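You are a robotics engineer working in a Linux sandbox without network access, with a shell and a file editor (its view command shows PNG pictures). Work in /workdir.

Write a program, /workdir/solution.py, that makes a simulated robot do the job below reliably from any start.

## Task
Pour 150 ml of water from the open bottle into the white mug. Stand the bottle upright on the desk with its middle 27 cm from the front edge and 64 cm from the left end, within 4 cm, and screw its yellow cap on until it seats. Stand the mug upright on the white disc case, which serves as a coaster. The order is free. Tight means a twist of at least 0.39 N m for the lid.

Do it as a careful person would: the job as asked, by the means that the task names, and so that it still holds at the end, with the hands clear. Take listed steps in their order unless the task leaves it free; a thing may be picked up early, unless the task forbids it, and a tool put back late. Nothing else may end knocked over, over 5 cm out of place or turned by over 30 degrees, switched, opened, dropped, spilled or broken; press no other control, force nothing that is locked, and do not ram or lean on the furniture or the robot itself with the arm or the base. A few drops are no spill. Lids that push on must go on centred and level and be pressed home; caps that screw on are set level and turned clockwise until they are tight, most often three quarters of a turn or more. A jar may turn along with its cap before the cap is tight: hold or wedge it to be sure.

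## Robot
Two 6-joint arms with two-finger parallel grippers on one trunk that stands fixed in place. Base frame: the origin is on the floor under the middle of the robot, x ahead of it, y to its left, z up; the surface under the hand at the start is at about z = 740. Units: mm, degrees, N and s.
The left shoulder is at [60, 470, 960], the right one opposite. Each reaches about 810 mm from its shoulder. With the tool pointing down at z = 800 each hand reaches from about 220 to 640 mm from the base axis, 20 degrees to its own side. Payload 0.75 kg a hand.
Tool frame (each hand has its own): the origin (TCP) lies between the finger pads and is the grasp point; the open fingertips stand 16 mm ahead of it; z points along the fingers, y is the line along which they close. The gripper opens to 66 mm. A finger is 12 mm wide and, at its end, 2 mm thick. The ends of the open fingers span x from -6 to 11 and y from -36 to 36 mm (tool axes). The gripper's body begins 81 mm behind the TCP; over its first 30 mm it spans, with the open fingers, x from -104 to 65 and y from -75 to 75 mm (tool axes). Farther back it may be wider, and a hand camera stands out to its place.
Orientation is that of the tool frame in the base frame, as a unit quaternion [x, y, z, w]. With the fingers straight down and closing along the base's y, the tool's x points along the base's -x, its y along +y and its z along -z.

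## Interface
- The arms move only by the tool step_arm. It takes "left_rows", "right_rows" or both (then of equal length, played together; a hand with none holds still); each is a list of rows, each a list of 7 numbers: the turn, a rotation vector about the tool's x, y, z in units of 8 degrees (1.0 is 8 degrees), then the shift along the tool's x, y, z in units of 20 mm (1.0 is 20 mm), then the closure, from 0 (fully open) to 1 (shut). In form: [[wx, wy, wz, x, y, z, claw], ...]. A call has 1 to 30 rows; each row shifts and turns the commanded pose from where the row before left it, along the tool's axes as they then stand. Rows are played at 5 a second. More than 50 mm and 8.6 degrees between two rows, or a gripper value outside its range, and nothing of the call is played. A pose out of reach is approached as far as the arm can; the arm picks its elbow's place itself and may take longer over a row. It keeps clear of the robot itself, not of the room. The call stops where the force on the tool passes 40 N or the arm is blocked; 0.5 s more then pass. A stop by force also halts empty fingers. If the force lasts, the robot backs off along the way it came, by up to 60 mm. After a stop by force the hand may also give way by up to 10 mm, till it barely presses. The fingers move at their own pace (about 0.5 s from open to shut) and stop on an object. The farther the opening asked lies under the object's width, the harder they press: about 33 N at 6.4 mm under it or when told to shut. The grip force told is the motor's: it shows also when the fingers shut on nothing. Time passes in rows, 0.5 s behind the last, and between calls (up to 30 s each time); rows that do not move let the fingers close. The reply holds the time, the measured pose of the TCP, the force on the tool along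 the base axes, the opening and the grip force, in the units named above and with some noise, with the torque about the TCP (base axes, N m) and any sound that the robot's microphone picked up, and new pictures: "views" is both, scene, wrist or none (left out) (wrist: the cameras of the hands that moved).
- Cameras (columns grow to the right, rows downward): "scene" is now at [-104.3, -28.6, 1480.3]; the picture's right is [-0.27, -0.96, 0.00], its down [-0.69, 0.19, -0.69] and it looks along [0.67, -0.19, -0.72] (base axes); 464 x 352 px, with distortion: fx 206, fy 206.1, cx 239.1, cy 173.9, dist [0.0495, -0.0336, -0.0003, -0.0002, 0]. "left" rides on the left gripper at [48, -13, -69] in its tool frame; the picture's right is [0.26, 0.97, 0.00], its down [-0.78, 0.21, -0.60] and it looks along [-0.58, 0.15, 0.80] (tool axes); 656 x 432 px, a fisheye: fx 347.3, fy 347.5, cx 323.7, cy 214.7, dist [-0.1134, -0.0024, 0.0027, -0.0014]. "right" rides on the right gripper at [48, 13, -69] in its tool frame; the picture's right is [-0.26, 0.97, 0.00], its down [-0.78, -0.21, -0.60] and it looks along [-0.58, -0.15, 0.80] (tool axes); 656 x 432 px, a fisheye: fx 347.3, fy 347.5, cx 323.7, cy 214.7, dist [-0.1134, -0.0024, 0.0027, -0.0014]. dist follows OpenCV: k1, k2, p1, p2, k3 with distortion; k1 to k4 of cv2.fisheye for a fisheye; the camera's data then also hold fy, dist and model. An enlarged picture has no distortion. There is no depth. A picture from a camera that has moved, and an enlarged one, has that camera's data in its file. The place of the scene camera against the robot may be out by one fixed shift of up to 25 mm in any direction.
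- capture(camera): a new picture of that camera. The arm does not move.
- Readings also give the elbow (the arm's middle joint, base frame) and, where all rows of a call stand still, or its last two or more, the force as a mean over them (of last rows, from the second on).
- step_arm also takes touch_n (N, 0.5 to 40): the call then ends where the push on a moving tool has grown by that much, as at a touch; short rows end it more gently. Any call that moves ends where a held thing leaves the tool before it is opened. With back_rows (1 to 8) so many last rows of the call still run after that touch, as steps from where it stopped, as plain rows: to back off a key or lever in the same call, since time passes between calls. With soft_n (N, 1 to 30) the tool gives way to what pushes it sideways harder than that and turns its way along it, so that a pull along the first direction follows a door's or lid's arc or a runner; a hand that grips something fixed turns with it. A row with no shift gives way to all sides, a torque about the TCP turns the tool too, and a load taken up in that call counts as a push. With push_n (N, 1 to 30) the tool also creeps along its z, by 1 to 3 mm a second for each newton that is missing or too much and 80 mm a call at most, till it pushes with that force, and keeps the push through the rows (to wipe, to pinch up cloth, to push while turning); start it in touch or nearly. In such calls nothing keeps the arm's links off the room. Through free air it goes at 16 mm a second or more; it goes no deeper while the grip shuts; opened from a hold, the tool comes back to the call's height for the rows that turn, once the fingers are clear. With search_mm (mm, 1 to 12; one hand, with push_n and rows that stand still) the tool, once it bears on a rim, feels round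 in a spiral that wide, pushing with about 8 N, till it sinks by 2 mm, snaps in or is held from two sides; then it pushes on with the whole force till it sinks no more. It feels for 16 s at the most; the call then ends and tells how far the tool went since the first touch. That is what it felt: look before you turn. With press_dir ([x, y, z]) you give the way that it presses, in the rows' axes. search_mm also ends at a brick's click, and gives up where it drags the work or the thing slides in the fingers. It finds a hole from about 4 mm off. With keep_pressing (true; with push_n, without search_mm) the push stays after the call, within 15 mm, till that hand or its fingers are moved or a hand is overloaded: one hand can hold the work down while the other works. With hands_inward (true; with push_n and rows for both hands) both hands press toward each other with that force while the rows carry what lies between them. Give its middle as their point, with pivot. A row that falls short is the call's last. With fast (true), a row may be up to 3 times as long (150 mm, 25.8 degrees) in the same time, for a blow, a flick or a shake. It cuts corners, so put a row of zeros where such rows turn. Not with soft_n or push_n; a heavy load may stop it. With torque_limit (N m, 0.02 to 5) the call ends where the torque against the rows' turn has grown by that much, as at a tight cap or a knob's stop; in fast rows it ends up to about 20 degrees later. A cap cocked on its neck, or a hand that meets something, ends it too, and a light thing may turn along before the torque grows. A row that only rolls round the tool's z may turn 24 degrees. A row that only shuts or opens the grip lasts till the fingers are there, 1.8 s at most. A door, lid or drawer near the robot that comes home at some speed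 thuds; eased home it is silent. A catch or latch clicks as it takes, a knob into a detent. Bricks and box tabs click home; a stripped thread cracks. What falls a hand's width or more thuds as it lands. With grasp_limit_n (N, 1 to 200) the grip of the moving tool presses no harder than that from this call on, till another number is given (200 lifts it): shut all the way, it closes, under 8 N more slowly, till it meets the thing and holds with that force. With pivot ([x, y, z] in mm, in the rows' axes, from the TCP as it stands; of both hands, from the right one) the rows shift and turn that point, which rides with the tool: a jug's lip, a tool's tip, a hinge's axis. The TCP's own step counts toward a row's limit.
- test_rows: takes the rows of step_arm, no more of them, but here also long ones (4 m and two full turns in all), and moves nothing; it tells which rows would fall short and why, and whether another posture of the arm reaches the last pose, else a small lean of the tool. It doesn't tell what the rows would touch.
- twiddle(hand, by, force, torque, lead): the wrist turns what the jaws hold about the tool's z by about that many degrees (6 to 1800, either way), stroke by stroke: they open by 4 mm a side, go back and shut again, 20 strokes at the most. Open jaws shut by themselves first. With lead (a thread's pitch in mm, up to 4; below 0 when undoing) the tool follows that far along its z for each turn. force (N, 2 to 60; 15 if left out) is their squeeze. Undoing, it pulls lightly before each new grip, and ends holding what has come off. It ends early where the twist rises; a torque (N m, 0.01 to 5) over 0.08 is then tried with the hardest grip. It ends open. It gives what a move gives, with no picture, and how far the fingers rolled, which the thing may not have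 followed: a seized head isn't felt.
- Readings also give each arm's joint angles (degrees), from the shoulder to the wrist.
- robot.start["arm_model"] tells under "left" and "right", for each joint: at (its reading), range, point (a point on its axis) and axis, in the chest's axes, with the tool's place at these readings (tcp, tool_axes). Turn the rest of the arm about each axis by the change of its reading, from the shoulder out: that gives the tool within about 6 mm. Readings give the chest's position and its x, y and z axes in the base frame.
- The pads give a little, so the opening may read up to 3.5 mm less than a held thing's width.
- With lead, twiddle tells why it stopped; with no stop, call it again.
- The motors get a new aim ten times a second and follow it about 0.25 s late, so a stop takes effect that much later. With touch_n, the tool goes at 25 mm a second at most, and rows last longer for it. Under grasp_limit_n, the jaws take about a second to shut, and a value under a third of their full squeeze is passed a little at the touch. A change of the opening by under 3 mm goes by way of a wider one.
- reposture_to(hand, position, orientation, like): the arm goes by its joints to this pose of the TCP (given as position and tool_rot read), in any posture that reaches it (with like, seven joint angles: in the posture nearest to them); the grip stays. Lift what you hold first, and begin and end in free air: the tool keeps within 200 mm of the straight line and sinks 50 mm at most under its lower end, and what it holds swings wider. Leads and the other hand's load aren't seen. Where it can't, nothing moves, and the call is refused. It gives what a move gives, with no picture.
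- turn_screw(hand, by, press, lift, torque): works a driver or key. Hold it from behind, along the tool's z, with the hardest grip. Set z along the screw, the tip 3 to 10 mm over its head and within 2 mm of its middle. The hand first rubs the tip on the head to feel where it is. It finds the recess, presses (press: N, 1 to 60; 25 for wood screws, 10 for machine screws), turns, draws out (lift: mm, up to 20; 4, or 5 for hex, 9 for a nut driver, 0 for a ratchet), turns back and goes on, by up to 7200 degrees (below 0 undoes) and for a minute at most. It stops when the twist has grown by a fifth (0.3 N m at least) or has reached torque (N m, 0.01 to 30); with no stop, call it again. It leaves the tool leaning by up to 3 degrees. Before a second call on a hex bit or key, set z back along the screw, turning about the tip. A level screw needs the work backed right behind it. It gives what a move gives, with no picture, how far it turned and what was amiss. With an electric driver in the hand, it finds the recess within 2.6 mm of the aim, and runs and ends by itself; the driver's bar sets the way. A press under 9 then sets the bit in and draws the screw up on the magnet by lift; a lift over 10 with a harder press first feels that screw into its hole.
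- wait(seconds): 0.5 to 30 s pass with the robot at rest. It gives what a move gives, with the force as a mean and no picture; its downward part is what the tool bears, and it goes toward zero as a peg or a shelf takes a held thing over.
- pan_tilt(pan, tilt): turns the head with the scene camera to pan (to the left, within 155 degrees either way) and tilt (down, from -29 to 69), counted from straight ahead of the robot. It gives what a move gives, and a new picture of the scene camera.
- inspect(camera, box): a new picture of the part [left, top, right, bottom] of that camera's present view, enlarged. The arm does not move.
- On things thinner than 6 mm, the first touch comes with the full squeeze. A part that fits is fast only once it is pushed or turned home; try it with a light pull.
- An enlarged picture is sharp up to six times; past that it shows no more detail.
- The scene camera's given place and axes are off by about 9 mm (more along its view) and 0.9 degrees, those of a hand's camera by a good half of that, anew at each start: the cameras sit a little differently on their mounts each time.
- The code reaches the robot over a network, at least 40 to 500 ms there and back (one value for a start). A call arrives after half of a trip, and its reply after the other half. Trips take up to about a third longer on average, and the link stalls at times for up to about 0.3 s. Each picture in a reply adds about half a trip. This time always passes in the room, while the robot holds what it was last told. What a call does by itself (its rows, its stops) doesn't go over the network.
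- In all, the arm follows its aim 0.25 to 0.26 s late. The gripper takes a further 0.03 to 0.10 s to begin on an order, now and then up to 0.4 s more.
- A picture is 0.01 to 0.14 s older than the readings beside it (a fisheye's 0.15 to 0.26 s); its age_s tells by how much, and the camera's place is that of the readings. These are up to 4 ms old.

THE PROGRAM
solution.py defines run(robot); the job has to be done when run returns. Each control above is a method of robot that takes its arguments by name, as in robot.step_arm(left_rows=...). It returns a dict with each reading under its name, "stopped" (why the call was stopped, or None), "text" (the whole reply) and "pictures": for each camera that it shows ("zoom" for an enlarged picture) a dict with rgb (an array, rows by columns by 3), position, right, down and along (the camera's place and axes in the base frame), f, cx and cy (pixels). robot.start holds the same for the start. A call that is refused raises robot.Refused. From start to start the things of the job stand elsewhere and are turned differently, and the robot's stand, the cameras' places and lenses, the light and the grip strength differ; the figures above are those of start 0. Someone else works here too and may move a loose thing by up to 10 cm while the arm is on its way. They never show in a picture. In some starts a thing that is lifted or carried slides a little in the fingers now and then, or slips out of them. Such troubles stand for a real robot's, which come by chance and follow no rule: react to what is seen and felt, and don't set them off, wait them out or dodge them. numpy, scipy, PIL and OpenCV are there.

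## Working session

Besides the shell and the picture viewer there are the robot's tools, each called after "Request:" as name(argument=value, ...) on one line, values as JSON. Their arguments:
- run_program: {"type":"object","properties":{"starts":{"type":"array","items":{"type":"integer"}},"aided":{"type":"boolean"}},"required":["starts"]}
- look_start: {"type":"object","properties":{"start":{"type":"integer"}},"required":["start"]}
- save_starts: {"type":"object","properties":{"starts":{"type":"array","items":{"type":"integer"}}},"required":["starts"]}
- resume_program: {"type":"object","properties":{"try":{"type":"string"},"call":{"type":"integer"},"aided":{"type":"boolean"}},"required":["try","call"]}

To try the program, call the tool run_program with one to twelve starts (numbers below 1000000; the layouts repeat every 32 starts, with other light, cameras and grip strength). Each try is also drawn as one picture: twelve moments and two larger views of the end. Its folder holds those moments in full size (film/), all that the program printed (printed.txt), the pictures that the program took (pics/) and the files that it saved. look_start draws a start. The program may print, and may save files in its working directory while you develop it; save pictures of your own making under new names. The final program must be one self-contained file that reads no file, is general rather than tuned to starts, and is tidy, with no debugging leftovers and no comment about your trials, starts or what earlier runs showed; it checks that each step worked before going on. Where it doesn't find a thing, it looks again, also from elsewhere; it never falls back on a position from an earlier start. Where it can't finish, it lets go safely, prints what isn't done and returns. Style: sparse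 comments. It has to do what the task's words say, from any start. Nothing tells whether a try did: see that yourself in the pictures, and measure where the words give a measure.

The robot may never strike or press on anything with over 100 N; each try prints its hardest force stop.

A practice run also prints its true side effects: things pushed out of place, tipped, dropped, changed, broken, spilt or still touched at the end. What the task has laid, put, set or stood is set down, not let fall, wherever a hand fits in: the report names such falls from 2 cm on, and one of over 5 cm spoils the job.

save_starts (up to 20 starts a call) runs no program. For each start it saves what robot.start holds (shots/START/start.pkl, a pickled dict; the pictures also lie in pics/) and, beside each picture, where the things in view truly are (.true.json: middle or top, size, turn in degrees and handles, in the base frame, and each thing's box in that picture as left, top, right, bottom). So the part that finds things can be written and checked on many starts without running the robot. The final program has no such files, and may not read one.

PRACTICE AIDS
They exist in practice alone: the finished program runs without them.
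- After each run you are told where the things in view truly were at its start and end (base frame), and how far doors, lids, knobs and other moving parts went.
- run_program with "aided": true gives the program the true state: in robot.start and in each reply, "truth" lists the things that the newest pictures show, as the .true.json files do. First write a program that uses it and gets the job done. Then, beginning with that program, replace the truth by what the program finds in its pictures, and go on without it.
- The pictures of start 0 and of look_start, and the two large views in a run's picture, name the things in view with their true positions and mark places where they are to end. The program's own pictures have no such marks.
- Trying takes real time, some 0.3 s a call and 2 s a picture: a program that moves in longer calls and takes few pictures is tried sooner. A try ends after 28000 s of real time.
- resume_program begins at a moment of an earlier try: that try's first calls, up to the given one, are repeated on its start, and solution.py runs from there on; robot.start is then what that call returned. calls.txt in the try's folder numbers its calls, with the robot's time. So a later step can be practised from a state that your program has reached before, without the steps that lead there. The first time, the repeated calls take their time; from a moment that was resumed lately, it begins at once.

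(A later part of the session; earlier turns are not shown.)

```bash
cd /workdir && sed -n 1,520p solution.py
```

```text
"""Stands the mug on the disc case, pours 150 ml into it, caps the bottle and stands it in its place.

Things are found by fitting their outlines to the pictures. Units: mm, degrees, N.
"""
from collections import namedtuple
from itertools import product

import cv2
import numpy as np
from scipy.spatial.transform import Rotation as Rot

UP = np.array([0.0, 0.0, 1.0])


class Missed(Exception):
    pass


class Jolted(Missed):
    pass


def check(ok, trouble):
    if not ok:
        raise Missed(trouble)


def unit(v):
    v = np.asarray(v, float)
    return v / np.linalg.norm(v, axis=-1, keepdims=True)


def turn(axis, deg):
    return Rot.from_rotvec(unit(axis) * np.radians(deg)).as_matrix()


def spun(w):
    return Rot.from_rotvec(w, degrees=True).as_matrix()


def rotvec(R):
    return Rot.from_matrix(R).as_rotvec(degrees=True)


def upright(up):
    return spun(np.degrees(np.cross(UP, up)))


def along(heading):
    return np.array([np.cos(np.radians(heading)), np.sin(np.radians(heading)), 0.0])


def bearing(v):
    return np.degrees(np.arctan2(v[1], v[0]))


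def apart(a, b):
    return np.linalg.norm((np.asarray(a) - b)[..., :2], axis=-1)


def on_level(eye, through, z):
    return eye + (through - eye) * (z - eye[2]) / (through[2] - eye[2])


def attitude(heading, lean):
    """The tool's axes when it leans from straight down toward the heading."""
    return turn(UP, heading) @ turn([0, 1, 0], -lean) @ np.diag([-1.0, 1.0, -1.0])


class Pose:
    def __init__(self, p, R=np.eye(3), score=0.0):
        self.p, self.R, self.score = np.array(p, float), R, score

    def __call__(self, P):
        return np.asarray(P, float) @ self.R.T + self.p

    def local(self, P):
        return (np.asarray(P, float) - self.p) @ self.R

    def __mul__(self, other):
        return Pose(self(other.p), self.R @ other.R)

    def inverse(self):
        return Pose(-self.p @ self.R, self.R.T)

    def moved(self, by):
        return Pose(self.p + by, self.R)

    def toward(self, other, n):
        w = rotvec(other.R @ self.R.T)
        return [Pose(self.p + (other.p - self.p) * t, spun(w * t) @ self.R) for t in np.arange(1, n + 1) / n]

    @property
    def up(self):
        return self.R[:, 2]


class View:
    def __init__(self, pic):
        self.rgb = pic.get("rgb")
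        self.p = np.array(pic["position"], float)
        self.R = Rot.from_matrix(np.array([pic["right"], pic["down"], pic["along"]], float).T).as_matrix()
        self.K = np.array([[pic["f"], 0, pic["cx"]], [0, pic.get("fy", pic["f"]), pic["cy"]], [0, 0, 1.0]])
        self.model = pic.get("model")
        self.dist = np.array(pic.get("dist", np.zeros(5)), float)
        self.cache = {}

    def blurred(self, sigma):
        sigma = round(sigma, 1)
        if sigma not in self.cache:
            if 0 not in self.cache:
                self.cache[0] = channels(self.rgb)
            self.cache[sigma] = cv2.GaussianBlur(self.cache[0], (0, 0), sigma)
        return self.cache[sigma]

    def shows(self, uv):
        return (uv > 2).all(-1) & (uv < np.array(self.rgb.shape[1::-1]) - 3).all(-1)

    def scale(self, p):
        return np.sqrt(abs(np.linalg.det(self.pixel(p + self.across(p)) - self.pixel(p))))

    def across(self, p):
        z = unit(p - self.p)
        x = unit(np.cross(self.R[:, 1], z))
        return np.array([x, np.cross(z, x)])

    def pixel(self, P):
        P = np.asarray(P, float)
        c = (P.reshape(-1, 3) - self.p) @ self.R
        d = self.dist
        if self.model == "fisheye":
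            r = np.maximum(np.hypot(c[:, 0], c[:, 1]), 1e-9)
            t = np.arctan2(r, c[:, 2])
            t2 = np.minimum(t * t, 2.2)
            xy = c[:, :2] * (t * (1 + t2 * (d[0] + t2 * (d[1] + t2 * (d[2] + t2 * d[3])))) / r)[:, None]
        else:
            xy = c[:, :2] / np.maximum(c[:, 2:], 1e-6)
            r2 = np.minimum((xy ** 2).sum(1, keepdims=True), 2.5)
            xy = xy * (1 + r2 * (d[0] + r2 * d[1]))
        return (xy * np.diag(self.K)[:2] + self.K[:2, 2]).reshape(P.shape[:-1] + (2,))


LIGHT, GREEN, YELLOW, ANY = range(4)
FULL = np.array([0.12, 0.15, 0.25, 0.15])


def channels(rgb):
    """Brightness, greenness, yellowness and blueness, with the colour cast taken out."""
    c = np.log(rgb.astype(np.float32) + 10)
    light = c.mean(-1)
    some = c[::3, ::3].reshape(-1, 3)
    colour = np.ptp(some, axis=1)
    pale = some[colour <= max(0.6, np.percentile(colour, 20))]
    bright = pale[pale.mean(1) >= np.percentile(pale.mean(1), 60)]
    r, g, b = np.moveaxis(c - np.median(bright, axis=0), -1, 0)
    return np.dstack([light, np.maximum(g - np.maximum(r, b), 0), np.maximum(np.minimum(r, g) - b, 0), b - r])


def sample(img, uv):
    flat = np.clip(uv, -9999, 9999).astype(np.float32).reshape(-1, 2)
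    n = len(flat)
    flat = np.pad(flat, ((0, -n % 1024), (0, 0))).reshape(-1, 1024, 2)
    out = cv2.remap(img, flat, None, cv2.INTER_LINEAR, borderMode=cv2.BORDER_REPLICATE)
    return out.reshape((-1,) + img.shape[2:])[:n].reshape(uv.shape[:-1] + img.shape[2:])


# An outline is an array of rows: point, direction, inward side, and the channel that is stronger inside.

def line(a, b, inward, kind, n=12):
    a, b = np.asarray(a, float), np.asarray(b, float)
    P = a + (b - a) * np.linspace(0, 1, n)[:, None]
    return np.c_[P, np.tile(np.r_[unit(b - a), unit(inward), kind], (n, 1))]


def arc(r, z, mid, half, inward, kind, n=24):
    a = mid + np.radians(half) * (np.arange(n) + 0.5 - n / 2) * 2 / n
    out = np.c_[np.cos(a), np.sin(a), 0 * a]
    return np.c_[r * out + z * UP, np.cross(UP, out), inward[0] * out + inward[1] * UP, np.full(n, kind)]


def flanks(r, z0, z1, eye, kind, n=12):
    mid, half = facing(r, eye)
    outs = [along(np.degrees(mid) + s * half) for s in (1, -1)]
    return np.vstack([line(r * o + z0 * UP, r * o + z1 * UP, -o, kind, n) for o in outs])


def facing(r, eye):
    return np.arctan2(eye[1], eye[0]), np.degrees(np.arccos(min(r / np.hypot(*eye[:2]), 0.95)))


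def outline(view, shape, pose):
    E = shape(pose.local(view.p))
    P = pose(E[:, :3])
    uv = view.pixel(P)
    t = unit(view.pixel(P + 0.1 * E[:, 3:6] @ pose.R.T) - uv + 1e-9)
    n = np.c_[t[:, 1], -t[:, 0]]
    n *= np.where(((view.pixel(P + 0.1 * E[:, 6:9] @ pose.R.T) - uv) * n).sum(1) < 0, -1, 1)[:, None]
    return P, uv, n, E[:, 9].astype(int)


def contrast(view, img, uv, n, kind, gap):
    d = sample(img, uv + gap * n) - sample(img, uv - gap * n)
    d[..., ANY] = np.abs(d[..., LIGHT]) + np.abs(d[..., ANY])
    d = np.take_along_axis(d, np.broadcast_to(kind, d.shape[:-1])[..., None], -1)[..., 0]
    return d / FULL[kind] * view.shows(uv)


def search(view, shape, pose, shifts, step):
    P, _, n, kind = outline(view, shape, pose)
    px = max(step * view.scale(P.mean(0)), 1.4)
    img = view.blurred(0.45 * px)
    return np.concatenate([
        np.clip(contrast(view, img, view.pixel(P + part[:, None]), n, kind, 0.6 * px), -1, 1).mean(1)
        for part in np.array_split(shifts, len(shifts) // 2000 + 1)])


def fit(view, shape, pose, slack, reaches=(4, 3, 2, 1.2, 0.8)):
    """Draws the outline onto the nearest edges; slack is how freely the pose may shift and turn."""
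    slack = np.maximum(np.array(slack, float), 1e-4)
    total = np.zeros(6)
    for reach in reaches:
        P, uv, n, kind = outline(view, shape, pose)
        pivot = P.mean(0)
        scale = view.scale(pivot)
        px = max(reach * scale, 2.0)
        offsets, gap = np.linspace(-px, px, 41), max(px / 6, 1.0)
        c = contrast(view, view.blurred(0.6 * gap), uv + offsets[:, None, None] * n, n, kind, gap)
        peak = (np.sign(c) * np.sqrt(np.abs(c)) * (1 - 0.25 * (offsets[:, None] / px) ** 2 * (reach > 1.5))).argmax(0)
        error, tolerance = offsets[peak] / scale, max(reach / 4, 0.6 / scale)
        weight = np.clip(c[peak, np.arange(len(P))], 0, 1) * (peak % 40 > 0)
        G = np.stack([((view.pixel(P + 0.1 * a) - uv) * n).sum(1) * 10 / scale for a in np.eye(3)], 1)
        J = np.c_[G @ pose.R, np.radians(np.cross(P - pivot, G)) @ pose.R]
        x = np.zeros(6)
        for widen in (4, 3, 2, 1.5, 1, 1, 1):
            W = weight / (1 + ((error - J @ x) / (widen * tolerance)) ** 2) ** 2 / (3 * tolerance) ** 2
            x = np.linalg.solve(J.T * W @ J + np.diag(slack ** -2), J.T @ (W * error) - total / slack ** 2)
        total += x
        dR = spun(pose.R @ x[3:])
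        score = (weight * (np.abs(error - J @ x) < 2 * tolerance)).sum() / max(view.shows(uv).sum(), 30)
        pose = Pose(pivot + dR @ (pose.p - pivot) + pose.R @ x[:3], dR @ pose.R, score)
    return pose


def grid(*spans):
    axes = [np.arange(-round(half / step), round(half / step) + 1) * step for half, step in spans]
    return np.stack(np.meshgrid(*axes), -1).reshape(-1, len(spans)).astype(float)


def sight_grid(view, p, across, step, deep, deep_step):
    return grid((across, step), (across, step), (deep, deep_step)) @ np.vstack([view.across(p), unit(p - view.p)])


def finger_shape(width):
    E = []
    for s in (1, -1):
        near, far = np.array([7.5, s * width / 2, 16]), np.array([-2.5, s * width / 2, 16])
        outer = near + [0, s * 1.55, 0]
        inner_run, outer_run = np.array([-0.352, s * 0.096, -1]), np.array([0.199, s * 0.439, -1])
        E += [line(far + inner_run, far + 20 * inner_run, [0, -s, 0], LIGHT),
              line(far + [1, 0, 0], near - [1, 0, 0], [0, -s, 0], LIGHT),
              line(outer + outer_run, outer + 20 * outer_run, [1, 0, 0.3], LIGHT)]
    return lambda eye: np.vstack(E)


LABEL_R, LABEL_LOW, LABEL_HIGH = 32.4, 63.5, 112.4
RING_R, RING_LOW, RING_HIGH = 15.6, 198.1, 201.8


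def label_shape(eye):
    mid, half = facing(LABEL_R, eye)
    half -= 4
    return np.vstack([arc(LABEL_R, LABEL_LOW, mid, half, (0, 1), GREEN, 32),
                      arc(LABEL_R, LABEL_HIGH - 1.3, mid, half, (0, 1), GREEN),
                      arc(LABEL_R, LABEL_HIGH, mid, half, (0, -1), GREEN, 12),
                      flanks(LABEL_R, LABEL_LOW + 1, LABEL_HIGH - 1, eye, ANY, 16)])


def ring_shape(eye):
    mid, half = facing(RING_R, eye)
    return np.vstack([arc(RING_R, RING_LOW, mid, half - 4, (0, 1), YELLOW, 20),
                      arc(RING_R, RING_HIGH, mid, half - 4, (0, -1), YELLOW, 20),
                      flanks(RING_R, RING_LOW + 1, RING_HIGH - 1, eye, YELLOW, 4)])


def bottle_shape(eye):
    return np.vstack([label_shape(eye), ring_shape(eye)])


MUG_R, MUG_H, MUG_WALL, MUG_FLOOR = 39.0, 95.0, 3.2, 5.5
CASE = np.array([125.0, 142.0, 10.0])


def tube_side(C, T, radius, eye, toward, kind):
    n = unit(np.cross(T, C - eye))
    n *= np.sign((n * toward).sum(1))[:, None]
    return np.c_[C + radius * n, T, -n, np.full(len(C), kind)]


def rim_shape(eye):
    E = arc(MUG_R - MUG_WALL / 2, MUG_H - MUG_WALL / 2, 0, 180, (1, 0), LIGHT, 64)
    C, T, out = E[:, :3], E[:, 3:6], E[:, 6:9]
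    near = (out * (eye - C)).sum(1) > 0
    return np.vstack([tube_side(C, T, MUG_WALL / 2, eye, -out, LIGHT)[near],
                      tube_side(C, T, MUG_WALL / 2, eye, out, ANY)[~near],
                      arc(MUG_R - MUG_WALL + 0.3, MUG_H - 1, np.arctan2(-eye[1], -eye[0]), 80, (1, 0), LIGHT)])


def mug_shape(eye):
    return np.vstack([rim_shape(eye), flanks(MUG_R, 8, MUG_H - 6, eye, ANY, 12)])


def case_shape(eye):
    E = []
    for a, b in ((0, 1), (1, 0)):
        for s in (1, -1):
            out, run = s * np.eye(3)[a], np.eye(3)[b] * (CASE[b] / 2 - 3)
            mid = out * (CASE[a] / 2 - 0.5) + CASE[2] * UP
            E.append(line(mid - out * 0.7 - run, mid - out * 0.7 + run, -out, LIGHT, 16))
            if eye @ out > CASE[a] / 2:
                mid = mid - CASE[2] * UP
            E.append(line(mid + out * 0.5 - run, mid + out * 0.5 + run, out, LIGHT, 16))
    return np.vstack(E)


CAP_R, CAP_H = 15.6, 13.0
MOUTH, CROWN = 213.0, 217.5


def cap_shape(eye, low=0.0, high=CAP_H):
    mid, half = facing(CAP_R, eye)
    return np.vstack([arc(CAP_R - 0.7, high - 0.4, mid + np.pi, 175 - half, (-1, 0), YELLOW),
                      arc(CAP_R, low + 0.3, mid, half - 5, (-1, 0), YELLOW),
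                      flanks(CAP_R, high - CAP_H + 1, high - 2, eye, YELLOW, 4)])


def crown_shape(eye):
    return cap_shape(eye, RING_LOW, CROWN)


def collar_shape(eye):
    mid = np.arctan2(eye[1], eye[0])
    return np.vstack([arc(RING_R - 0.2, RING_LOW + 0.5, mid, 85, (-1, 0), YELLOW, 36),
                      arc(RING_R - 1.1, RING_HIGH, mid, 85, (1, 0), YELLOW, 36)])


# least, sure: scores of a fit; posts: upright cylinders (x, top, radius) that the hands keep clear of
Kind = namedtuple("Kind", "name shapes low high radius grain least sure posts")
BOTTLE = Kind("bottle", (label_shape, bottle_shape), 60, 205, 35, 2.0, 0.3, 0.42, ((0, 150, 33), (0, 185, 26), (0, 220, 17)))
MUG = Kind("mug", (rim_shape, mug_shape), 0, 95, 45, 2.0, 0.4, 0.55, ((0, 95, 40), (50, 84, 9), (66, 80, 12)))
COASTER = Kind("disc case", (case_shape,), 0, 10, 95, 2.0, 0.42, 0.56, ())
CAP = Kind("cap", (cap_shape,), 0, 13, 22, 1.5, 0.48, 0.6, ((0, 13, 16),))
NECK = Kind("bottle's neck", (collar_shape,), 198, 202, 22, 0.8, 0.48, 0.6, ())
TOP = Kind("cap on the bottle", (crown_shape,), 198, 218, 22, 1.5, 0.4, 0.53, ())


def best(view, shape, pose, shifts, step):
    score = search(view, shape, pose, shifts, step)
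    return Pose(pose.p + shifts[score.argmax()], pose.R, score.max())


def find_edge(view, mid, inward, half):
    run = half * np.cross(UP, inward)
    shape = lambda eye: line(-run, run, inward, LIGHT, 60)
    shifts = grid((130, 2)) * inward
    found = max((best(view, shape, Pose(mid, turn(UP, a)), shifts, 3) for a in range(-12, 13)), key=lambda f: f.score)
    return fit(view, shape, found, (5, 5, 0, 0, 0, 1), (4, 3))


def case_guesses(view, middle, span):
    light = view.blurred(0.5)[..., LIGHT]
    lines = np.clip(cv2.morphologyEx(light, cv2.MORPH_BLACKHAT, np.ones((5, 5))) / 0.25, 0, 1)
    dark = np.float32(light < np.percentile(light, 75) - 0.45)
    maps = cv2.GaussianBlur(np.dstack([lines, dark]), (0, 0), 0.8)
    steps = np.arange(-span - 90, span + 90, 2.0)
    cells = np.stack(np.broadcast_arrays(steps[:, None], steps, CASE[2]), -1)
    a, b = (CASE[:2] / 4).round().astype(int) * 2
    border = np.zeros((a + 9, b + 9), np.float32)
    border[:], border[3:-3, 3:-3], border[6:-6, 6:-6], border[9:-9, 9:-9] = -0.5, 1, -0.5, 0
    found = []
    for yaw in range(-90, 90, 3):
        frame = Pose(middle, turn(UP, yaw))
        top = sample(maps, view.pixel(frame(cells)))
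        score = cv2.filter2D(top[..., 0], -1, border) / (6 * (a + b)) - 0.5 * cv2.blur(top[..., 1], (b, a))
        score[apart(cells, 0) > span] = -1
        for _ in range(3):
            cell = cells.reshape(-1, 3)[score.argmax()]
            found.append(Pose(frame(cell - CASE[2] * UP), frame.R, score.max()))
            score[apart(cells, cell) < 20] = -1
    return distinct(found, 5)


def distinct(found, n, gap=15):
    kept = []
    for pose in sorted(found, key=lambda f: -f.score):
        if len(kept) < n and all(np.linalg.norm(pose.p - k.p) > gap for k in kept):
            kept.append(pose)
    return kept


def likely(view, shape, pose, shifts, step, n, gap=15):
    score = search(view, shape, pose, shifts, step)
    return distinct([Pose(pose.p + shifts[i], pose.R, score[i]) for i in np.argsort(score)[-200 * n:]], n, gap)


def guesses(view, kind, middle, span):
    if kind is COASTER:
        return case_guesses(view, middle, span)
    shape = bottle_shape if kind is BOTTLE else kind.shapes[0]
    return likely(view, shape, Pose(middle), grid((span, 2.5), (span, 2.5), (0, 1)), 2.5, 3)


def handle_scores(view, mug, yaws):
    a = np.radians(np.linspace(-55, 80, 16))
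    middle, run = np.c_[44 + 27 * np.cos(a), 0 * a, 51 + 27 * np.sin(a)], np.c_[-np.sin(a), 0 * a, np.cos(a)]
    img = view.blurred(max(0.9 * view.scale(mug.p), 0.7))
    read = lambda P: sample(img, view.pixel(mug(P)))[..., [LIGHT, ANY]]
    eye = mug.local(view.p)
    glaze = np.median(read(arc(MUG_R - 1.5, MUG_H, 0, 180, (1, 0), 0)[:, :3]), axis=0)
    scores = []
    for yaw in yaws:
        C, T = middle @ turn(UP, yaw).T, run @ turn(UP, yaw).T
        n = unit(np.cross(T, C - eye))
        path = C[:, None] + np.arange(2, 90, 3)[:, None] * unit(eye - C)[:, None]
        open_view = ~((np.hypot(path[..., 0], path[..., 1]) < MUG_R + 3) & (path[..., 2] < MUG_H + 3)).any(1)
        step = [np.abs(read(C + s * 7.5 * n) - read(C + s * 3.5 * n)) @ [1, 2] for s in (1, -1)]
        rough = np.abs(read(C + 3 * T) - read(C - 3 * T)) @ [1, 2]
        alike = np.exp(-(((read(C) - glaze) / [0.5, 0.06]) ** 2).sum(1))
        evidence = np.clip((np.sqrt(step[0] * step[1]) - rough) / 0.1, -0.3, 1) * alike
        scores.append((evidence * open_view).sum() / len(a) + 0.15 * (1 - open_view.mean()))
    return np.array(scores)


def waterline(view, mug):
    """The height at which the mug's far wall turns bluish and dark, and how clearly."""
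    eye = mug.local(view.p)
    heights = np.arange(4, MUG_H - 8, 0.5)
    wall = arc(MUG_R - MUG_WALL, 0, np.arctan2(-eye[1], -eye[0]), 55, (1, 0), 0, 56)[:, :3] + heights[:, None, None] * UP
    gate = wall + (eye - wall) * (MUG_H - wall[..., 2:]) / (eye[2] - wall[..., 2:])
    c = sample(view.blurred(0.8), view.pixel(mug(wall)))
    seen = np.hypot(gate[..., 0], gate[..., 1]) < MUG_R - MUG_WALL - 1.5
    step = c[:-5] - c[5:]
    vote = np.minimum(np.clip(step[..., ANY] / 0.04, -1, 1), np.clip(-step[..., LIGHT] / 0.06, -1, 1)) * seen[:-5]
    score = vote.sum(1) / np.maximum(seen[:-5].sum(1), 20)
    near = np.abs(np.arange(len(score)) - score.argmax()) <= 4
    weight = np.maximum(score - 0.5 * score.max(), 1e-9) * near
    return (heights[:-5] + 1.25) @ weight / weight.sum(), score.max()


def enlarge(robot, camera, view, points, margin):
    points = np.asarray(points, float).reshape(-1, 3)
    uv = view.pixel((points[:, None] + margin * np.vstack([np.eye(3), -np.eye(3)])).reshape(-1, 3))
    size = np.array(view.rgb.shape[1::-1], float)
    half = np.clip(np.ptp(uv, axis=0), size / 6, size) / 2
    mid = np.clip((uv.min(0) + uv.max(0)) / 2, half, size - half)
    return View(robot.inspect(camera=camera, box=[float(x) for x in (*(mid - half), *(mid + half))])["pictures"]["zoom"])


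class Head:
    def __init__(self, robot):
        self.robot = robot
        self.view = None

    def face(self, pan=0, tilt=48):
        self.view = View(self.robot.pan_tilt(pan=pan, tilt=tilt)["pictures"]["scene"])

    def look(self, points, margin):
        return enlarge(self.robot, "scene", self.view, points, margin)

    def see(self, kind, guess, span=0):
        view = self.look(guess([kind.low * UP, kind.high * UP]), kind.radius + span + 15)
        if span:
            guess = best(view, kind.shapes[-1], guess, grid((span, 1.5), (span, 1.5), (0, 1)), 1.5)
        found = fit(view, kind.shapes[-1], guess, (30, 30, 30, 0.5, 0.5, 3 * (kind is COASTER)))
        if kind is MUG:
            yaws = np.arange(0, 360, 4)
            found.R = turn(UP, yaws[handle_scores(view, Pose(found.p), yaws).argmax()])
        return found


DESK_Z, SAFE_Z, EASY_REACH = 740.0, 1055.0, 585.0
STAND_FRONT, STAND_TOP = 170.0, 835.0
# balls (x, y, z, radius) that enclose the open hand, in tool axes
HAND = np.array([[2, 35, 8, 8], [2, -35, 8, 8], [0, 45, -30, 18], [0, -45, -30, 18], [0, 55, -75, 25], [0, -55, -75, 25],
                 [0, 55, -105, 25], [0, -55, -105, 25], [45, 0, -85, 25], [-80, 0, -100, 28], [-40, 0, -110, 35],
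                 [0, 0, -120, 50], [0, 0, -160, 45], [0, 0, -200, 50]], float)


class Arm:
    def __init__(self, robot, side):
        self.robot, self.side = robot, side
        self.outward = 1 if side == "left" else -1
        model = robot.start["arm_model"][side]
        joints = np.array([model["point"][i] for i in (1, 3, 5)] + [model["tcp"]]) + robot.start["chest position"]
        self.shoulder, self.links = joints[0], np.linalg.norm(np.diff(joints, axis=0), axis=1)
        self.take(robot.start)
        self.aim = self.goal = self.pose
        self.claw, self.opening = 0.0, 66
        self.lens = robot.start["pictures"][side]
        view = View(self.lens)
        self.told = self.mount = self.pose.inverse() * Pose(view.p, view.R)
        self.bias = np.zeros(3)
        self.parked = None
        self.way_back = None

    def take(self, reply):
        s = self.side
        self.reply = reply
        self.pose = Pose(reply[s + "_position"], Rot.from_quat(reply[s + "_tool_rot"]).as_matrix())
        self.roll = reply[s + "_joint angles"][-1]
        self.width = reply[s + "_width"]
        self.twist = -np.array(reply[s + "_ft_torque"]) @ self.pose.up
        self.push = reply[s + "_ft_force"][2]
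        return reply

    @property
    def eye(self):
        return self.pose * self.mount

    def radial(self, p):
        return bearing(p - self.shoulder)
```

```bash
cd /workdir && sed -n 520,900p solution.py
```

```text
        return bearing(p - self.shoulder)

    def wrist(self, pose):
        return pose.p - self.links[2] * pose.up - self.shoulder

    def drawn_in(self, pose):
        wrist = self.wrist(pose)
        excess = np.hypot(*wrist[:2]) - np.sqrt(EASY_REACH ** 2 - wrist[2] ** 2)
        return pose.moved(-max(excess, 0) * along(bearing(wrist)))

    def posture(self, pose):
        """Balls round the hand and forearm, and the degrees left before the arm is stretched, folded or singular."""
        wrist = self.wrist(pose)
        fold = np.degrees(np.arccos(min(np.linalg.norm(wrist) / self.links[:2].sum(), 1)))
        slope = np.degrees(np.arctan2(np.hypot(*wrist[:2]), wrist[2]))
        forearm = np.sin(np.radians(slope + fold)) * along(bearing(wrist)) + np.cos(np.radians(slope + fold)) * UP
        bend = np.degrees(np.arccos(np.clip(forearm @ pose.up, -1, 1)))
        balls = np.r_[np.c_[pose(HAND[:, :3]), HAND[:, 3]],
                      [[*(self.shoulder + wrist - back * forearm), 42] for back in (50, 100, 150, 200)]]
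        return balls, min((fold - 12) / 2, 66 - fold, 78 - slope + fold, (bend - 12) / 2, 120 - bend)

    def room(self, poses, posts=()):
        """The least margin along these poses, in mm or fifths of a degree; below zero they won't do."""
        balls, ease = map(np.array, zip(*map(self.posture, poses)))
        gaps = [np.maximum(balls[..., 0] - STAND_FRONT, balls[..., 2] - STAND_TOP)]
        gaps += [np.maximum(apart(balls[..., :3], post[:3]) - post[3], balls[..., 2] - post[2]) for post in posts]
        return min((np.array(gaps) - balls[..., 3]).min() - 8, 5 * ease.min(), 20)

    def play(self, poses, rest=0, **options):
        rows, last = [], self.aim
        for pose in poses:
            rows.append([*(rotvec(last.R.T @ pose.R) / 8), *(last.local(pose.p) / 20), self.claw])
            last = pose
        rows = np.array(rows + [[0] * 6 + [self.claw]] * rest).tolist()
        for i in range(0, len(rows), 30):
            reply = self.take(self.robot.step_arm(**{self.side + "_rows": rows[i:i + 30]}, **options))
            stopped = reply["stopped"] or poses and next((key for key in reply if "out of reach" in key), None)
            if stopped:
                self.aim = self.goal = self.pose
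                raise (Jolted if "force" in stopped else Missed)(f"the {self.side} arm stopped: {stopped}")
        self.aim = last

    def through(self, poses, speed=35, spin=7, rest=0, within=None):
        """Moves by the poses, keeping the lead that the command needs over the soft joints."""
        shift, twist = self.aim.p - self.goal.p, self.aim.R @ self.goal.R.T
        steps = [self.aim]
        for pose in poses:
            a, b = steps[-1], Pose(pose.p + shift, twist @ pose.R)
            rows = max(1, np.linalg.norm(b.p - a.p) / speed, np.linalg.norm(rotvec(b.R @ a.R.T)) / spin)
            steps += a.toward(b, int(np.ceil(rows)))
        self.parked, self.goal = None, poses[-1]
        self.play(steps[1:], max(rest, 2 if within else 0))
        if self.way_back:
            self.way_back = self.way_back + poses
        if within:
            self.trim(within)

    def go(self, pose, **options):
        downward = pose.p[2] < self.goal.p[2] - 3
        try:
            self.through([pose], **options)
        except Jolted:
            # Far out, the joints' friction alone can read as a force that stops the arm.
            if downward:
                raise
            self.through([pose], **options)

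    def trim(self, within):
        for _ in range(6):
            d, w = self.goal.p - self.pose.p, rotvec(self.goal.R @ self.pose.R.T)
            if np.linalg.norm(d * [1, 1, 0.5]) < within and np.linalg.norm(w) < 0.5 + 0.4 * within:
                break
            aim = Pose(self.aim.p + np.clip(d * [0.8, 0.8, 0.6], -8, 8), spun(np.clip(0.6 * w, -2, 2)) @ self.aim.R)
            if np.linalg.norm(aim.p - self.goal.p - 15 * UP) > 45:
                break
            self.play([aim], 2)

    def roll_by(self, angle, pivot=(0, 0, 0), **options):
        centre, back = self.goal * Pose(pivot), Pose(pivot).inverse()
        self.through([centre * Pose([0, 0, 0], turn(UP, angle * t / 3)) * back for t in (1, 2, 3)], **options)

    def park(self, sideways=False):
        if self.parked is not sideways:
            if sideways:
                heading = -8 * self.outward
                pose = Pose(self.shoulder + 460 * along(heading) + 100 * UP, attitude(heading, 90))
            else:
                pose = Pose(self.shoulder + 340 * along(0) + 140 * UP, attitude(0, 0))
            self.take(self.robot.reposture_to(hand=self.side, position=pose.p.tolist(), like=[0, 20, 0, 100, 0, 0, 0],
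                                              orientation=Rot.from_matrix(pose.R).as_quat().tolist()))
            self.aim = self.goal = pose
            self.parked = sideways

    def open(self, opening=None):
        self.opening = opening or self.opening
        self.claw, self.way_back = 1 - self.opening / 66, None
        self.play([], 4)

    def close(self, widths, gently=False):
        self.claw, self.widths = 1.0, widths
        if gently:
            self.play([], 6, grasp_limit_n=8)
        self.play([], 5, grasp_limit_n=200)
        check(self.holds(), f"the {self.side} hand's grip missed")

    def holds(self):
        return self.claw == 1 and self.widths[0] < self.width < self.widths[1]

    def lift(self, height):
        self.way_back = [self.goal.moved(height * UP)]
        self.go(self.goal.moved(height * UP), speed=6, within=4)
        self.check_load()

    def check_load(self):
        check(self.holds(), f"the {self.side} hand lost what it held")

    def press(self, force, rows, **options):
        self.play([], rows, push_n=force, press_dir=(self.aim.R.T @ -UP).tolist(), **options)
        self.aim = self.goal = self.pose

    def sink(self, seat):
        """Lowers the tool in small steps that steer it sideways, until it bears lightly or is down at the seat."""
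        self.goal, deepest = seat, self.aim.p[2] - (self.pose.p[2] - seat.p[2]) - 22
        for _ in range(20):
            d, w = seat.p - self.pose.p, rotvec(seat.R @ self.pose.R.T)
            if d[2] > -1.2 or self.aim.p[2] < deepest or self.push > 20:
                break
            down = 2.5 * (apart(d, 0) < 1.2 or d[2] > -SEAT - 1)
            self.play([Pose(self.aim.p + np.clip(0.6 * d, -1.5, 1.5) * [1, 1, 0] - down * UP, spun(0.4 * w) @ self.aim.R)], 2)
        self.play([self.aim.moved(-3 * UP)], 2)

    def set_down(self):
        self.press(4, 22)
        self.way_back = None

    def leave(self):
        """Puts back what is still carried, lets go and withdraws upward."""
        if self.parked is not None:
            return
        if self.way_back is not None and self.holds():
            while self.way_back:
                rest = self.way_back[:-1]
                self.go(self.way_back[-1], speed=10, spin=4, within=8)
                self.way_back = rest
            self.set_down()
        self.way_back = None
        if self.width > 1:
            self.open()
        sideways = bool(self.goal.up[2] > -0.4)
        height = max(SAFE_Z - self.goal.p[2], 0)
        way = [self.goal.moved(min(h, height) * UP) for h in (40, 80, height)]
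        if sideways:
            way[-1].R = attitude(bearing(self.goal.up), 90)
        way = [self.drawn_in(pose) for pose in way]
        self.through(way[:2], speed=5)
        self.go(way[2], speed=15)
        self.park(sideways)

    def look(self, points, margin):
        view = View(self.lens)
        view.p, view.R = self.eye.p, self.eye.R
        view = enlarge(self.robot, self.side, view, points, margin)
        self.pose = Pose(view.p, view.R) * self.told.inverse()
        view.p, view.R = self.eye.p, self.eye.R
        return view

    def see(self, kind, guess, span=6, tilt=6):
        ends = guess([kind.low * UP, kind.high * UP])
        view, g = self.look(ends, kind.radius + span), kind.grain
        shifts = sight_grid(view, ends.mean(0), span, g, 0.7 * span, 3 * g)
        found = likely(view, kind.shapes[0], guess, shifts, g, 1 + span // 5, 7 * g)
        for shape in kind.shapes:
            found = [fit(view, shape, f, (30, 30, 30, tilt, tilt, 0), g * np.array([2.5, 2, 1.5, 1, 0.6, 0.4])) for f in found]
        guess = max(found, key=lambda f: f.score)
        check(guess.score > (0.8 if span > 30 else 0.7) * kind.least, f"the {self.side} hand's camera lost sight of the {kind.name}")
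        return guess

    def calibrate(self):
        """Finds the camera's true mount from the fingertips, seen against the bare desk."""
        for x, y, heading in ((280, 400, 80), (290, 350, 100), (300, 300, 60)):
            low = Pose([x, y * self.outward, DESK_Z + 100], attitude(-heading * self.outward, 0))
            self.through([Pose([*low.p[:2], SAFE_Z], low.R), low], speed=45, spin=8, rest=5)
            view, shape = self.look(self.pose([[0, 42, 10], [0, -42, 10]]), 14), finger_shape(self.width)
            found = best(view, shape, self.pose, grid((16, 1.2), (16, 1.2), (16, 2)) @ view.R.T, 1.2)
            found = fit(view, shape, found, (9, 9, 9, 0.5, 0.5, 0.5), (2, 1.5, 1, 0.6, 0.4))
            self.go(Pose([*low.p[:2], SAFE_Z], low.R), speed=45)
            if found.score > 0.7:
                self.mount = found.inverse() * Pose(view.p, view.R)
                break
        self.park()


FROM_FRONT, FROM_LEFT = 270.0, 640.0
ML_PER_MM = np.pi * (MUG_R - MUG_WALL) ** 2 / 1e3
LEVEL = MUG_FLOOR + 150 / ML_PER_MM
REST_TILT, FIRST_TILT, LAST_TILT = 62.0, 80.5, 92.0
RISE = 9.0  # mm of level for each further degree of tilt, at the most
TIGHT, SEAT = 0.39, 7.0  # N m, and how far the cap sinks before its thread takes
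TRIES = 4
GRIP_Z, CARRY, SWING = 100.0, 25.0, 5.0
BOTTLE_WIDTH, WALL_WIDTH, CAP_WIDTH = (48, 65), (1.5, 20), (22, 35)


def stood(kind, found, eye, z):
    """Slides what was found along the line of sight until it stands at the height z."""
    half = (kind.low + kind.high) / 2 * found.up
    return Pose(on_level(eye, found.p + half, z + half[2]) - half, found.R, found.score)


def side_hold(bottle, heading, back=0.0, z=GRIP_Z, lean=80):
    plumb = upright(bottle.up)
    R = plumb @ attitude(heading, lean)
    return Pose(bottle.p + plumb @ (z * UP - back * along(heading)) - 2.5 * R[:, 0], R)


def side_way(bottle, heading):
    high = SAFE_Z - DESK_Z
    return [side_hold(bottle, heading, *stage)
            for stage in ((100, high, 90), (95, 120), (60, 170), (0, 170), (0, GRIP_Z), (0, high, 90))]


def rim_hold(mug, heading, side, lean):
    """Pinches the wall as deep as the leaning finger fits in, so that a sliding mug lands before it is out."""
    plumb, slope = upright(mug.up), np.tan(np.radians(lean + 15))
    depth = np.clip(46 / slope, 20, 36)
    run = depth * slope
    sag = 35 - np.sqrt(35 ** 2 - (run / 2 + 4) ** 2)
    tip = (MUG_H - depth) * UP + side * (37 - sag / 2) * along(heading + 90) + (run / 2 - 10) * along(heading)
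    R = plumb @ attitude(heading, lean)
    return Pose(mug.p + plumb @ tip - R @ [7.5, 0, 16], R)


def top_hold(top, up, heading, above=0.0):
    return Pose(top + (6 + above) * up, upright(up) @ attitude(heading, 0))


def route(start, end, centre, gap=145):
    """Points from start to end that bend round the near side of the centre."""
    ends = [(max(apart(p, centre), gap), bearing(p - centre) % 360) for p in (start, end)]
    bow = [centre + r * along(a) for r, a in np.linspace(*ends, 8)]
    return [np.array([*p[:2], start[2]]) for p in bow + [end]]


Pinch = namedtuple("Pinch", "arm room cost first last side lean poses")


class Hold:
    """How the bottle sits in a hand."""

    def __init__(self, arm, bottle, heading):
        self.arm, self.heading = arm, heading
        self.plumb = turn(UP, -heading) @ upright(bottle.up) @ turn(UP, heading)
        self.inside = arm.pose.inverse() * Pose(bottle.p, turn(UP, heading) @ self.plumb)
        self.waist = self.inside(GRIP_Z * UP)

    def tool(self, waist, heading, tilt=0.0):
        R = turn(UP, heading) @ turn([1, 0, 0], tilt) @ self.plumb
        return Pose(waist + self.arm.bias - GRIP_Z * R[:, 2], R) * self.inside.inverse()

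    def bottle(self):
        return (self.arm.pose * self.inside).moved(-self.arm.bias)

    def renew(self):
        """Looks how the bottle sits now. It hangs low over the desk, so after a mishap it can go down right here."""
        self.arm.way_back = []
        self.arm.check_load()
        self.inside = self.arm.pose.inverse() * self.arm.see(BOTTLE, self.arm.pose * self.inside, 24)
        slid = np.linalg.norm(self.inside(GRIP_Z * UP) - self.waist)
        check(slid < 13, "the bottle has slid in the fingers")


class Job:
    def __init__(self, robot):
        self.robot, self.head = robot, Head(robot)
        self.arms = self.left, self.right = Arm(robot, "left"), Arm(robot, "right")
        self.desk, self.goal = DESK_Z, None
        self.at = {}
        self.level, self.capped, self.tight = 0.0, False, False

    # Places are kept as the scene camera sees them; arm.bias carries them over to an arm.

    def settle(self, kind, found, eye):
        raised = stood(kind, found, eye, self.desk + CASE[2])
        if kind is MUG and COASTER in self.at and apart(raised.p, self.at[COASTER].p) < CASE[0] / 2:
            return raised
        return stood(kind, found, eye, self.desk)

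    def spot(self, kind, guess, span=0):
        return self.settle(kind, self.head.see(kind, guess, span), self.head.view.p)

    def overview(self, eye, span):
        middle = np.array([470, -50, self.desk])
        return eye.look(middle + grid((span - 40, span - 40), (span, span), (0, 1)), 20), middle

    def scan(self, kind, view, middle, span):
        found = Pose(middle)
        for guess in guesses(view, kind, middle, span):
            found = max(found, self.spot(kind, guess), key=lambda f: f.score)
            if found.score > kind.sure:
                break
        return found

    def find(self, *kinds, needed=True):
        missing = list(kinds)
        for pan, span in ((0, 260), (-25, 320), (25, 320))[:3 if needed else 1]:
            if pan:
                self.head.face(pan)
            view, middle = self.overview(self.head, span)
            for kind in list(missing):
                found = self.scan(kind, view, middle, span)
                if found.score > kind.least:
                    self.at[kind] = found
                    missing.remove(kind)
            if pan:
                self.head.face()
            if not missing:
                return True
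        if needed:
            for kind in missing:
                self.find_by_hand(kind)
        return needed

    def find_by_hand(self, kind):
        for arm in self.arms:
            arm.park()
            arm.go(Pose([300, 190 * arm.outward - 50, SAFE_Z + 40], attitude(-35 * arm.outward, 0)), rest=5)
            view, middle = self.overview(arm, 260)
            fits = [fit(view, kind.shapes[-1], guess, (30, 30, 30, 5, 5, 3 * (kind is COASTER)))
                    for guess in guesses(view, kind, middle + arm.bias, 260)]
            found = max(fits, key=lambda f: f.score)
            arm.park()
            if found.score > kind.least:
                self.at[kind] = Pose([*(found.p - arm.bias)[:2], self.desk], found.R)
                return
        raise Missed(f"the {kind.name} is nowhere to be seen")

    def recheck(self, *kinds):
        """Stops the step if one of these has been moved; an arm may hide it, so it has to show elsewhere."""
        for kind in kinds:
            found = self.spot(kind, self.at[kind])
            if found.score < kind.sure:
                view, middle = self.overview(self.head, 260)
                found = self.scan(kind, view, self.at[kind].p, 130)
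            if found.score > kind.sure and apart(found.p, self.at[kind].p) > 12:
                self.at[kind] = found
                raise Missed(f"the {kind.name} has been moved")

    def sight(self, arm, kind):
        """Finds the thing with the hand's camera, and from that how the arm's readings lie against the scene camera."""
        found = arm.see(kind, Pose(self.at[kind].p + arm.bias), 55)
        self.recheck(kind)
        arm.bias = found.p - self.at[kind].p
        return found

    def posts(self, arm, *kinds):
        return [np.r_[self.at[kind]([x, 0, top]) + arm.bias, r] for kind in kinds for x, top, r in kind.posts]

    def measure_desk(self):
        self.head.face()
        self.find(BOTTLE, MUG)
        heights = [self.head.see(kind, self.at[kind]).p[2] for kind in (BOTTLE, MUG)]
        self.desk = np.clip(np.mean(heights), DESK_Z - 35, DESK_Z + 35)
        for arm in self.arms:
            arm.bias = (DESK_Z - self.desk) * UP
        self.find(BOTTLE, MUG, CAP)
        # The robot's stand hides the front edge, except far to the right.
        end_gap = self.desk_edge([430, 520], along(-90), 130, ((0, 48), (20, 48)))
        front_gap = self.desk_edge([130, -1050], along(0), 220, ((-45, 40), (-55, 42)))
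        self.goal = self.at[CAP].p + [FROM_FRONT - front_gap, end_gap - FROM_LEFT, 0]

    def desk_edge(self, near, inward, half, glances):
        """The edge's distance from the cap, with both seen in one pose of the head."""
        middle, run = np.array([*near, self.desk]), half * np.cross(UP, inward)
        for glance in glances:
            self.head.face(*glance)
            cap = self.spot(CAP, self.at[CAP], 40)
            view = self.head.look([middle + a * run + b * inward for a, b in product((1, -1), (130, -130))], 10)
            edge = find_edge(view, middle, inward, half)
            self.head.face()
            if edge.score > 0.5 and cap.score > CAP.least:
                return edge.local(cap.p) @ inward
```

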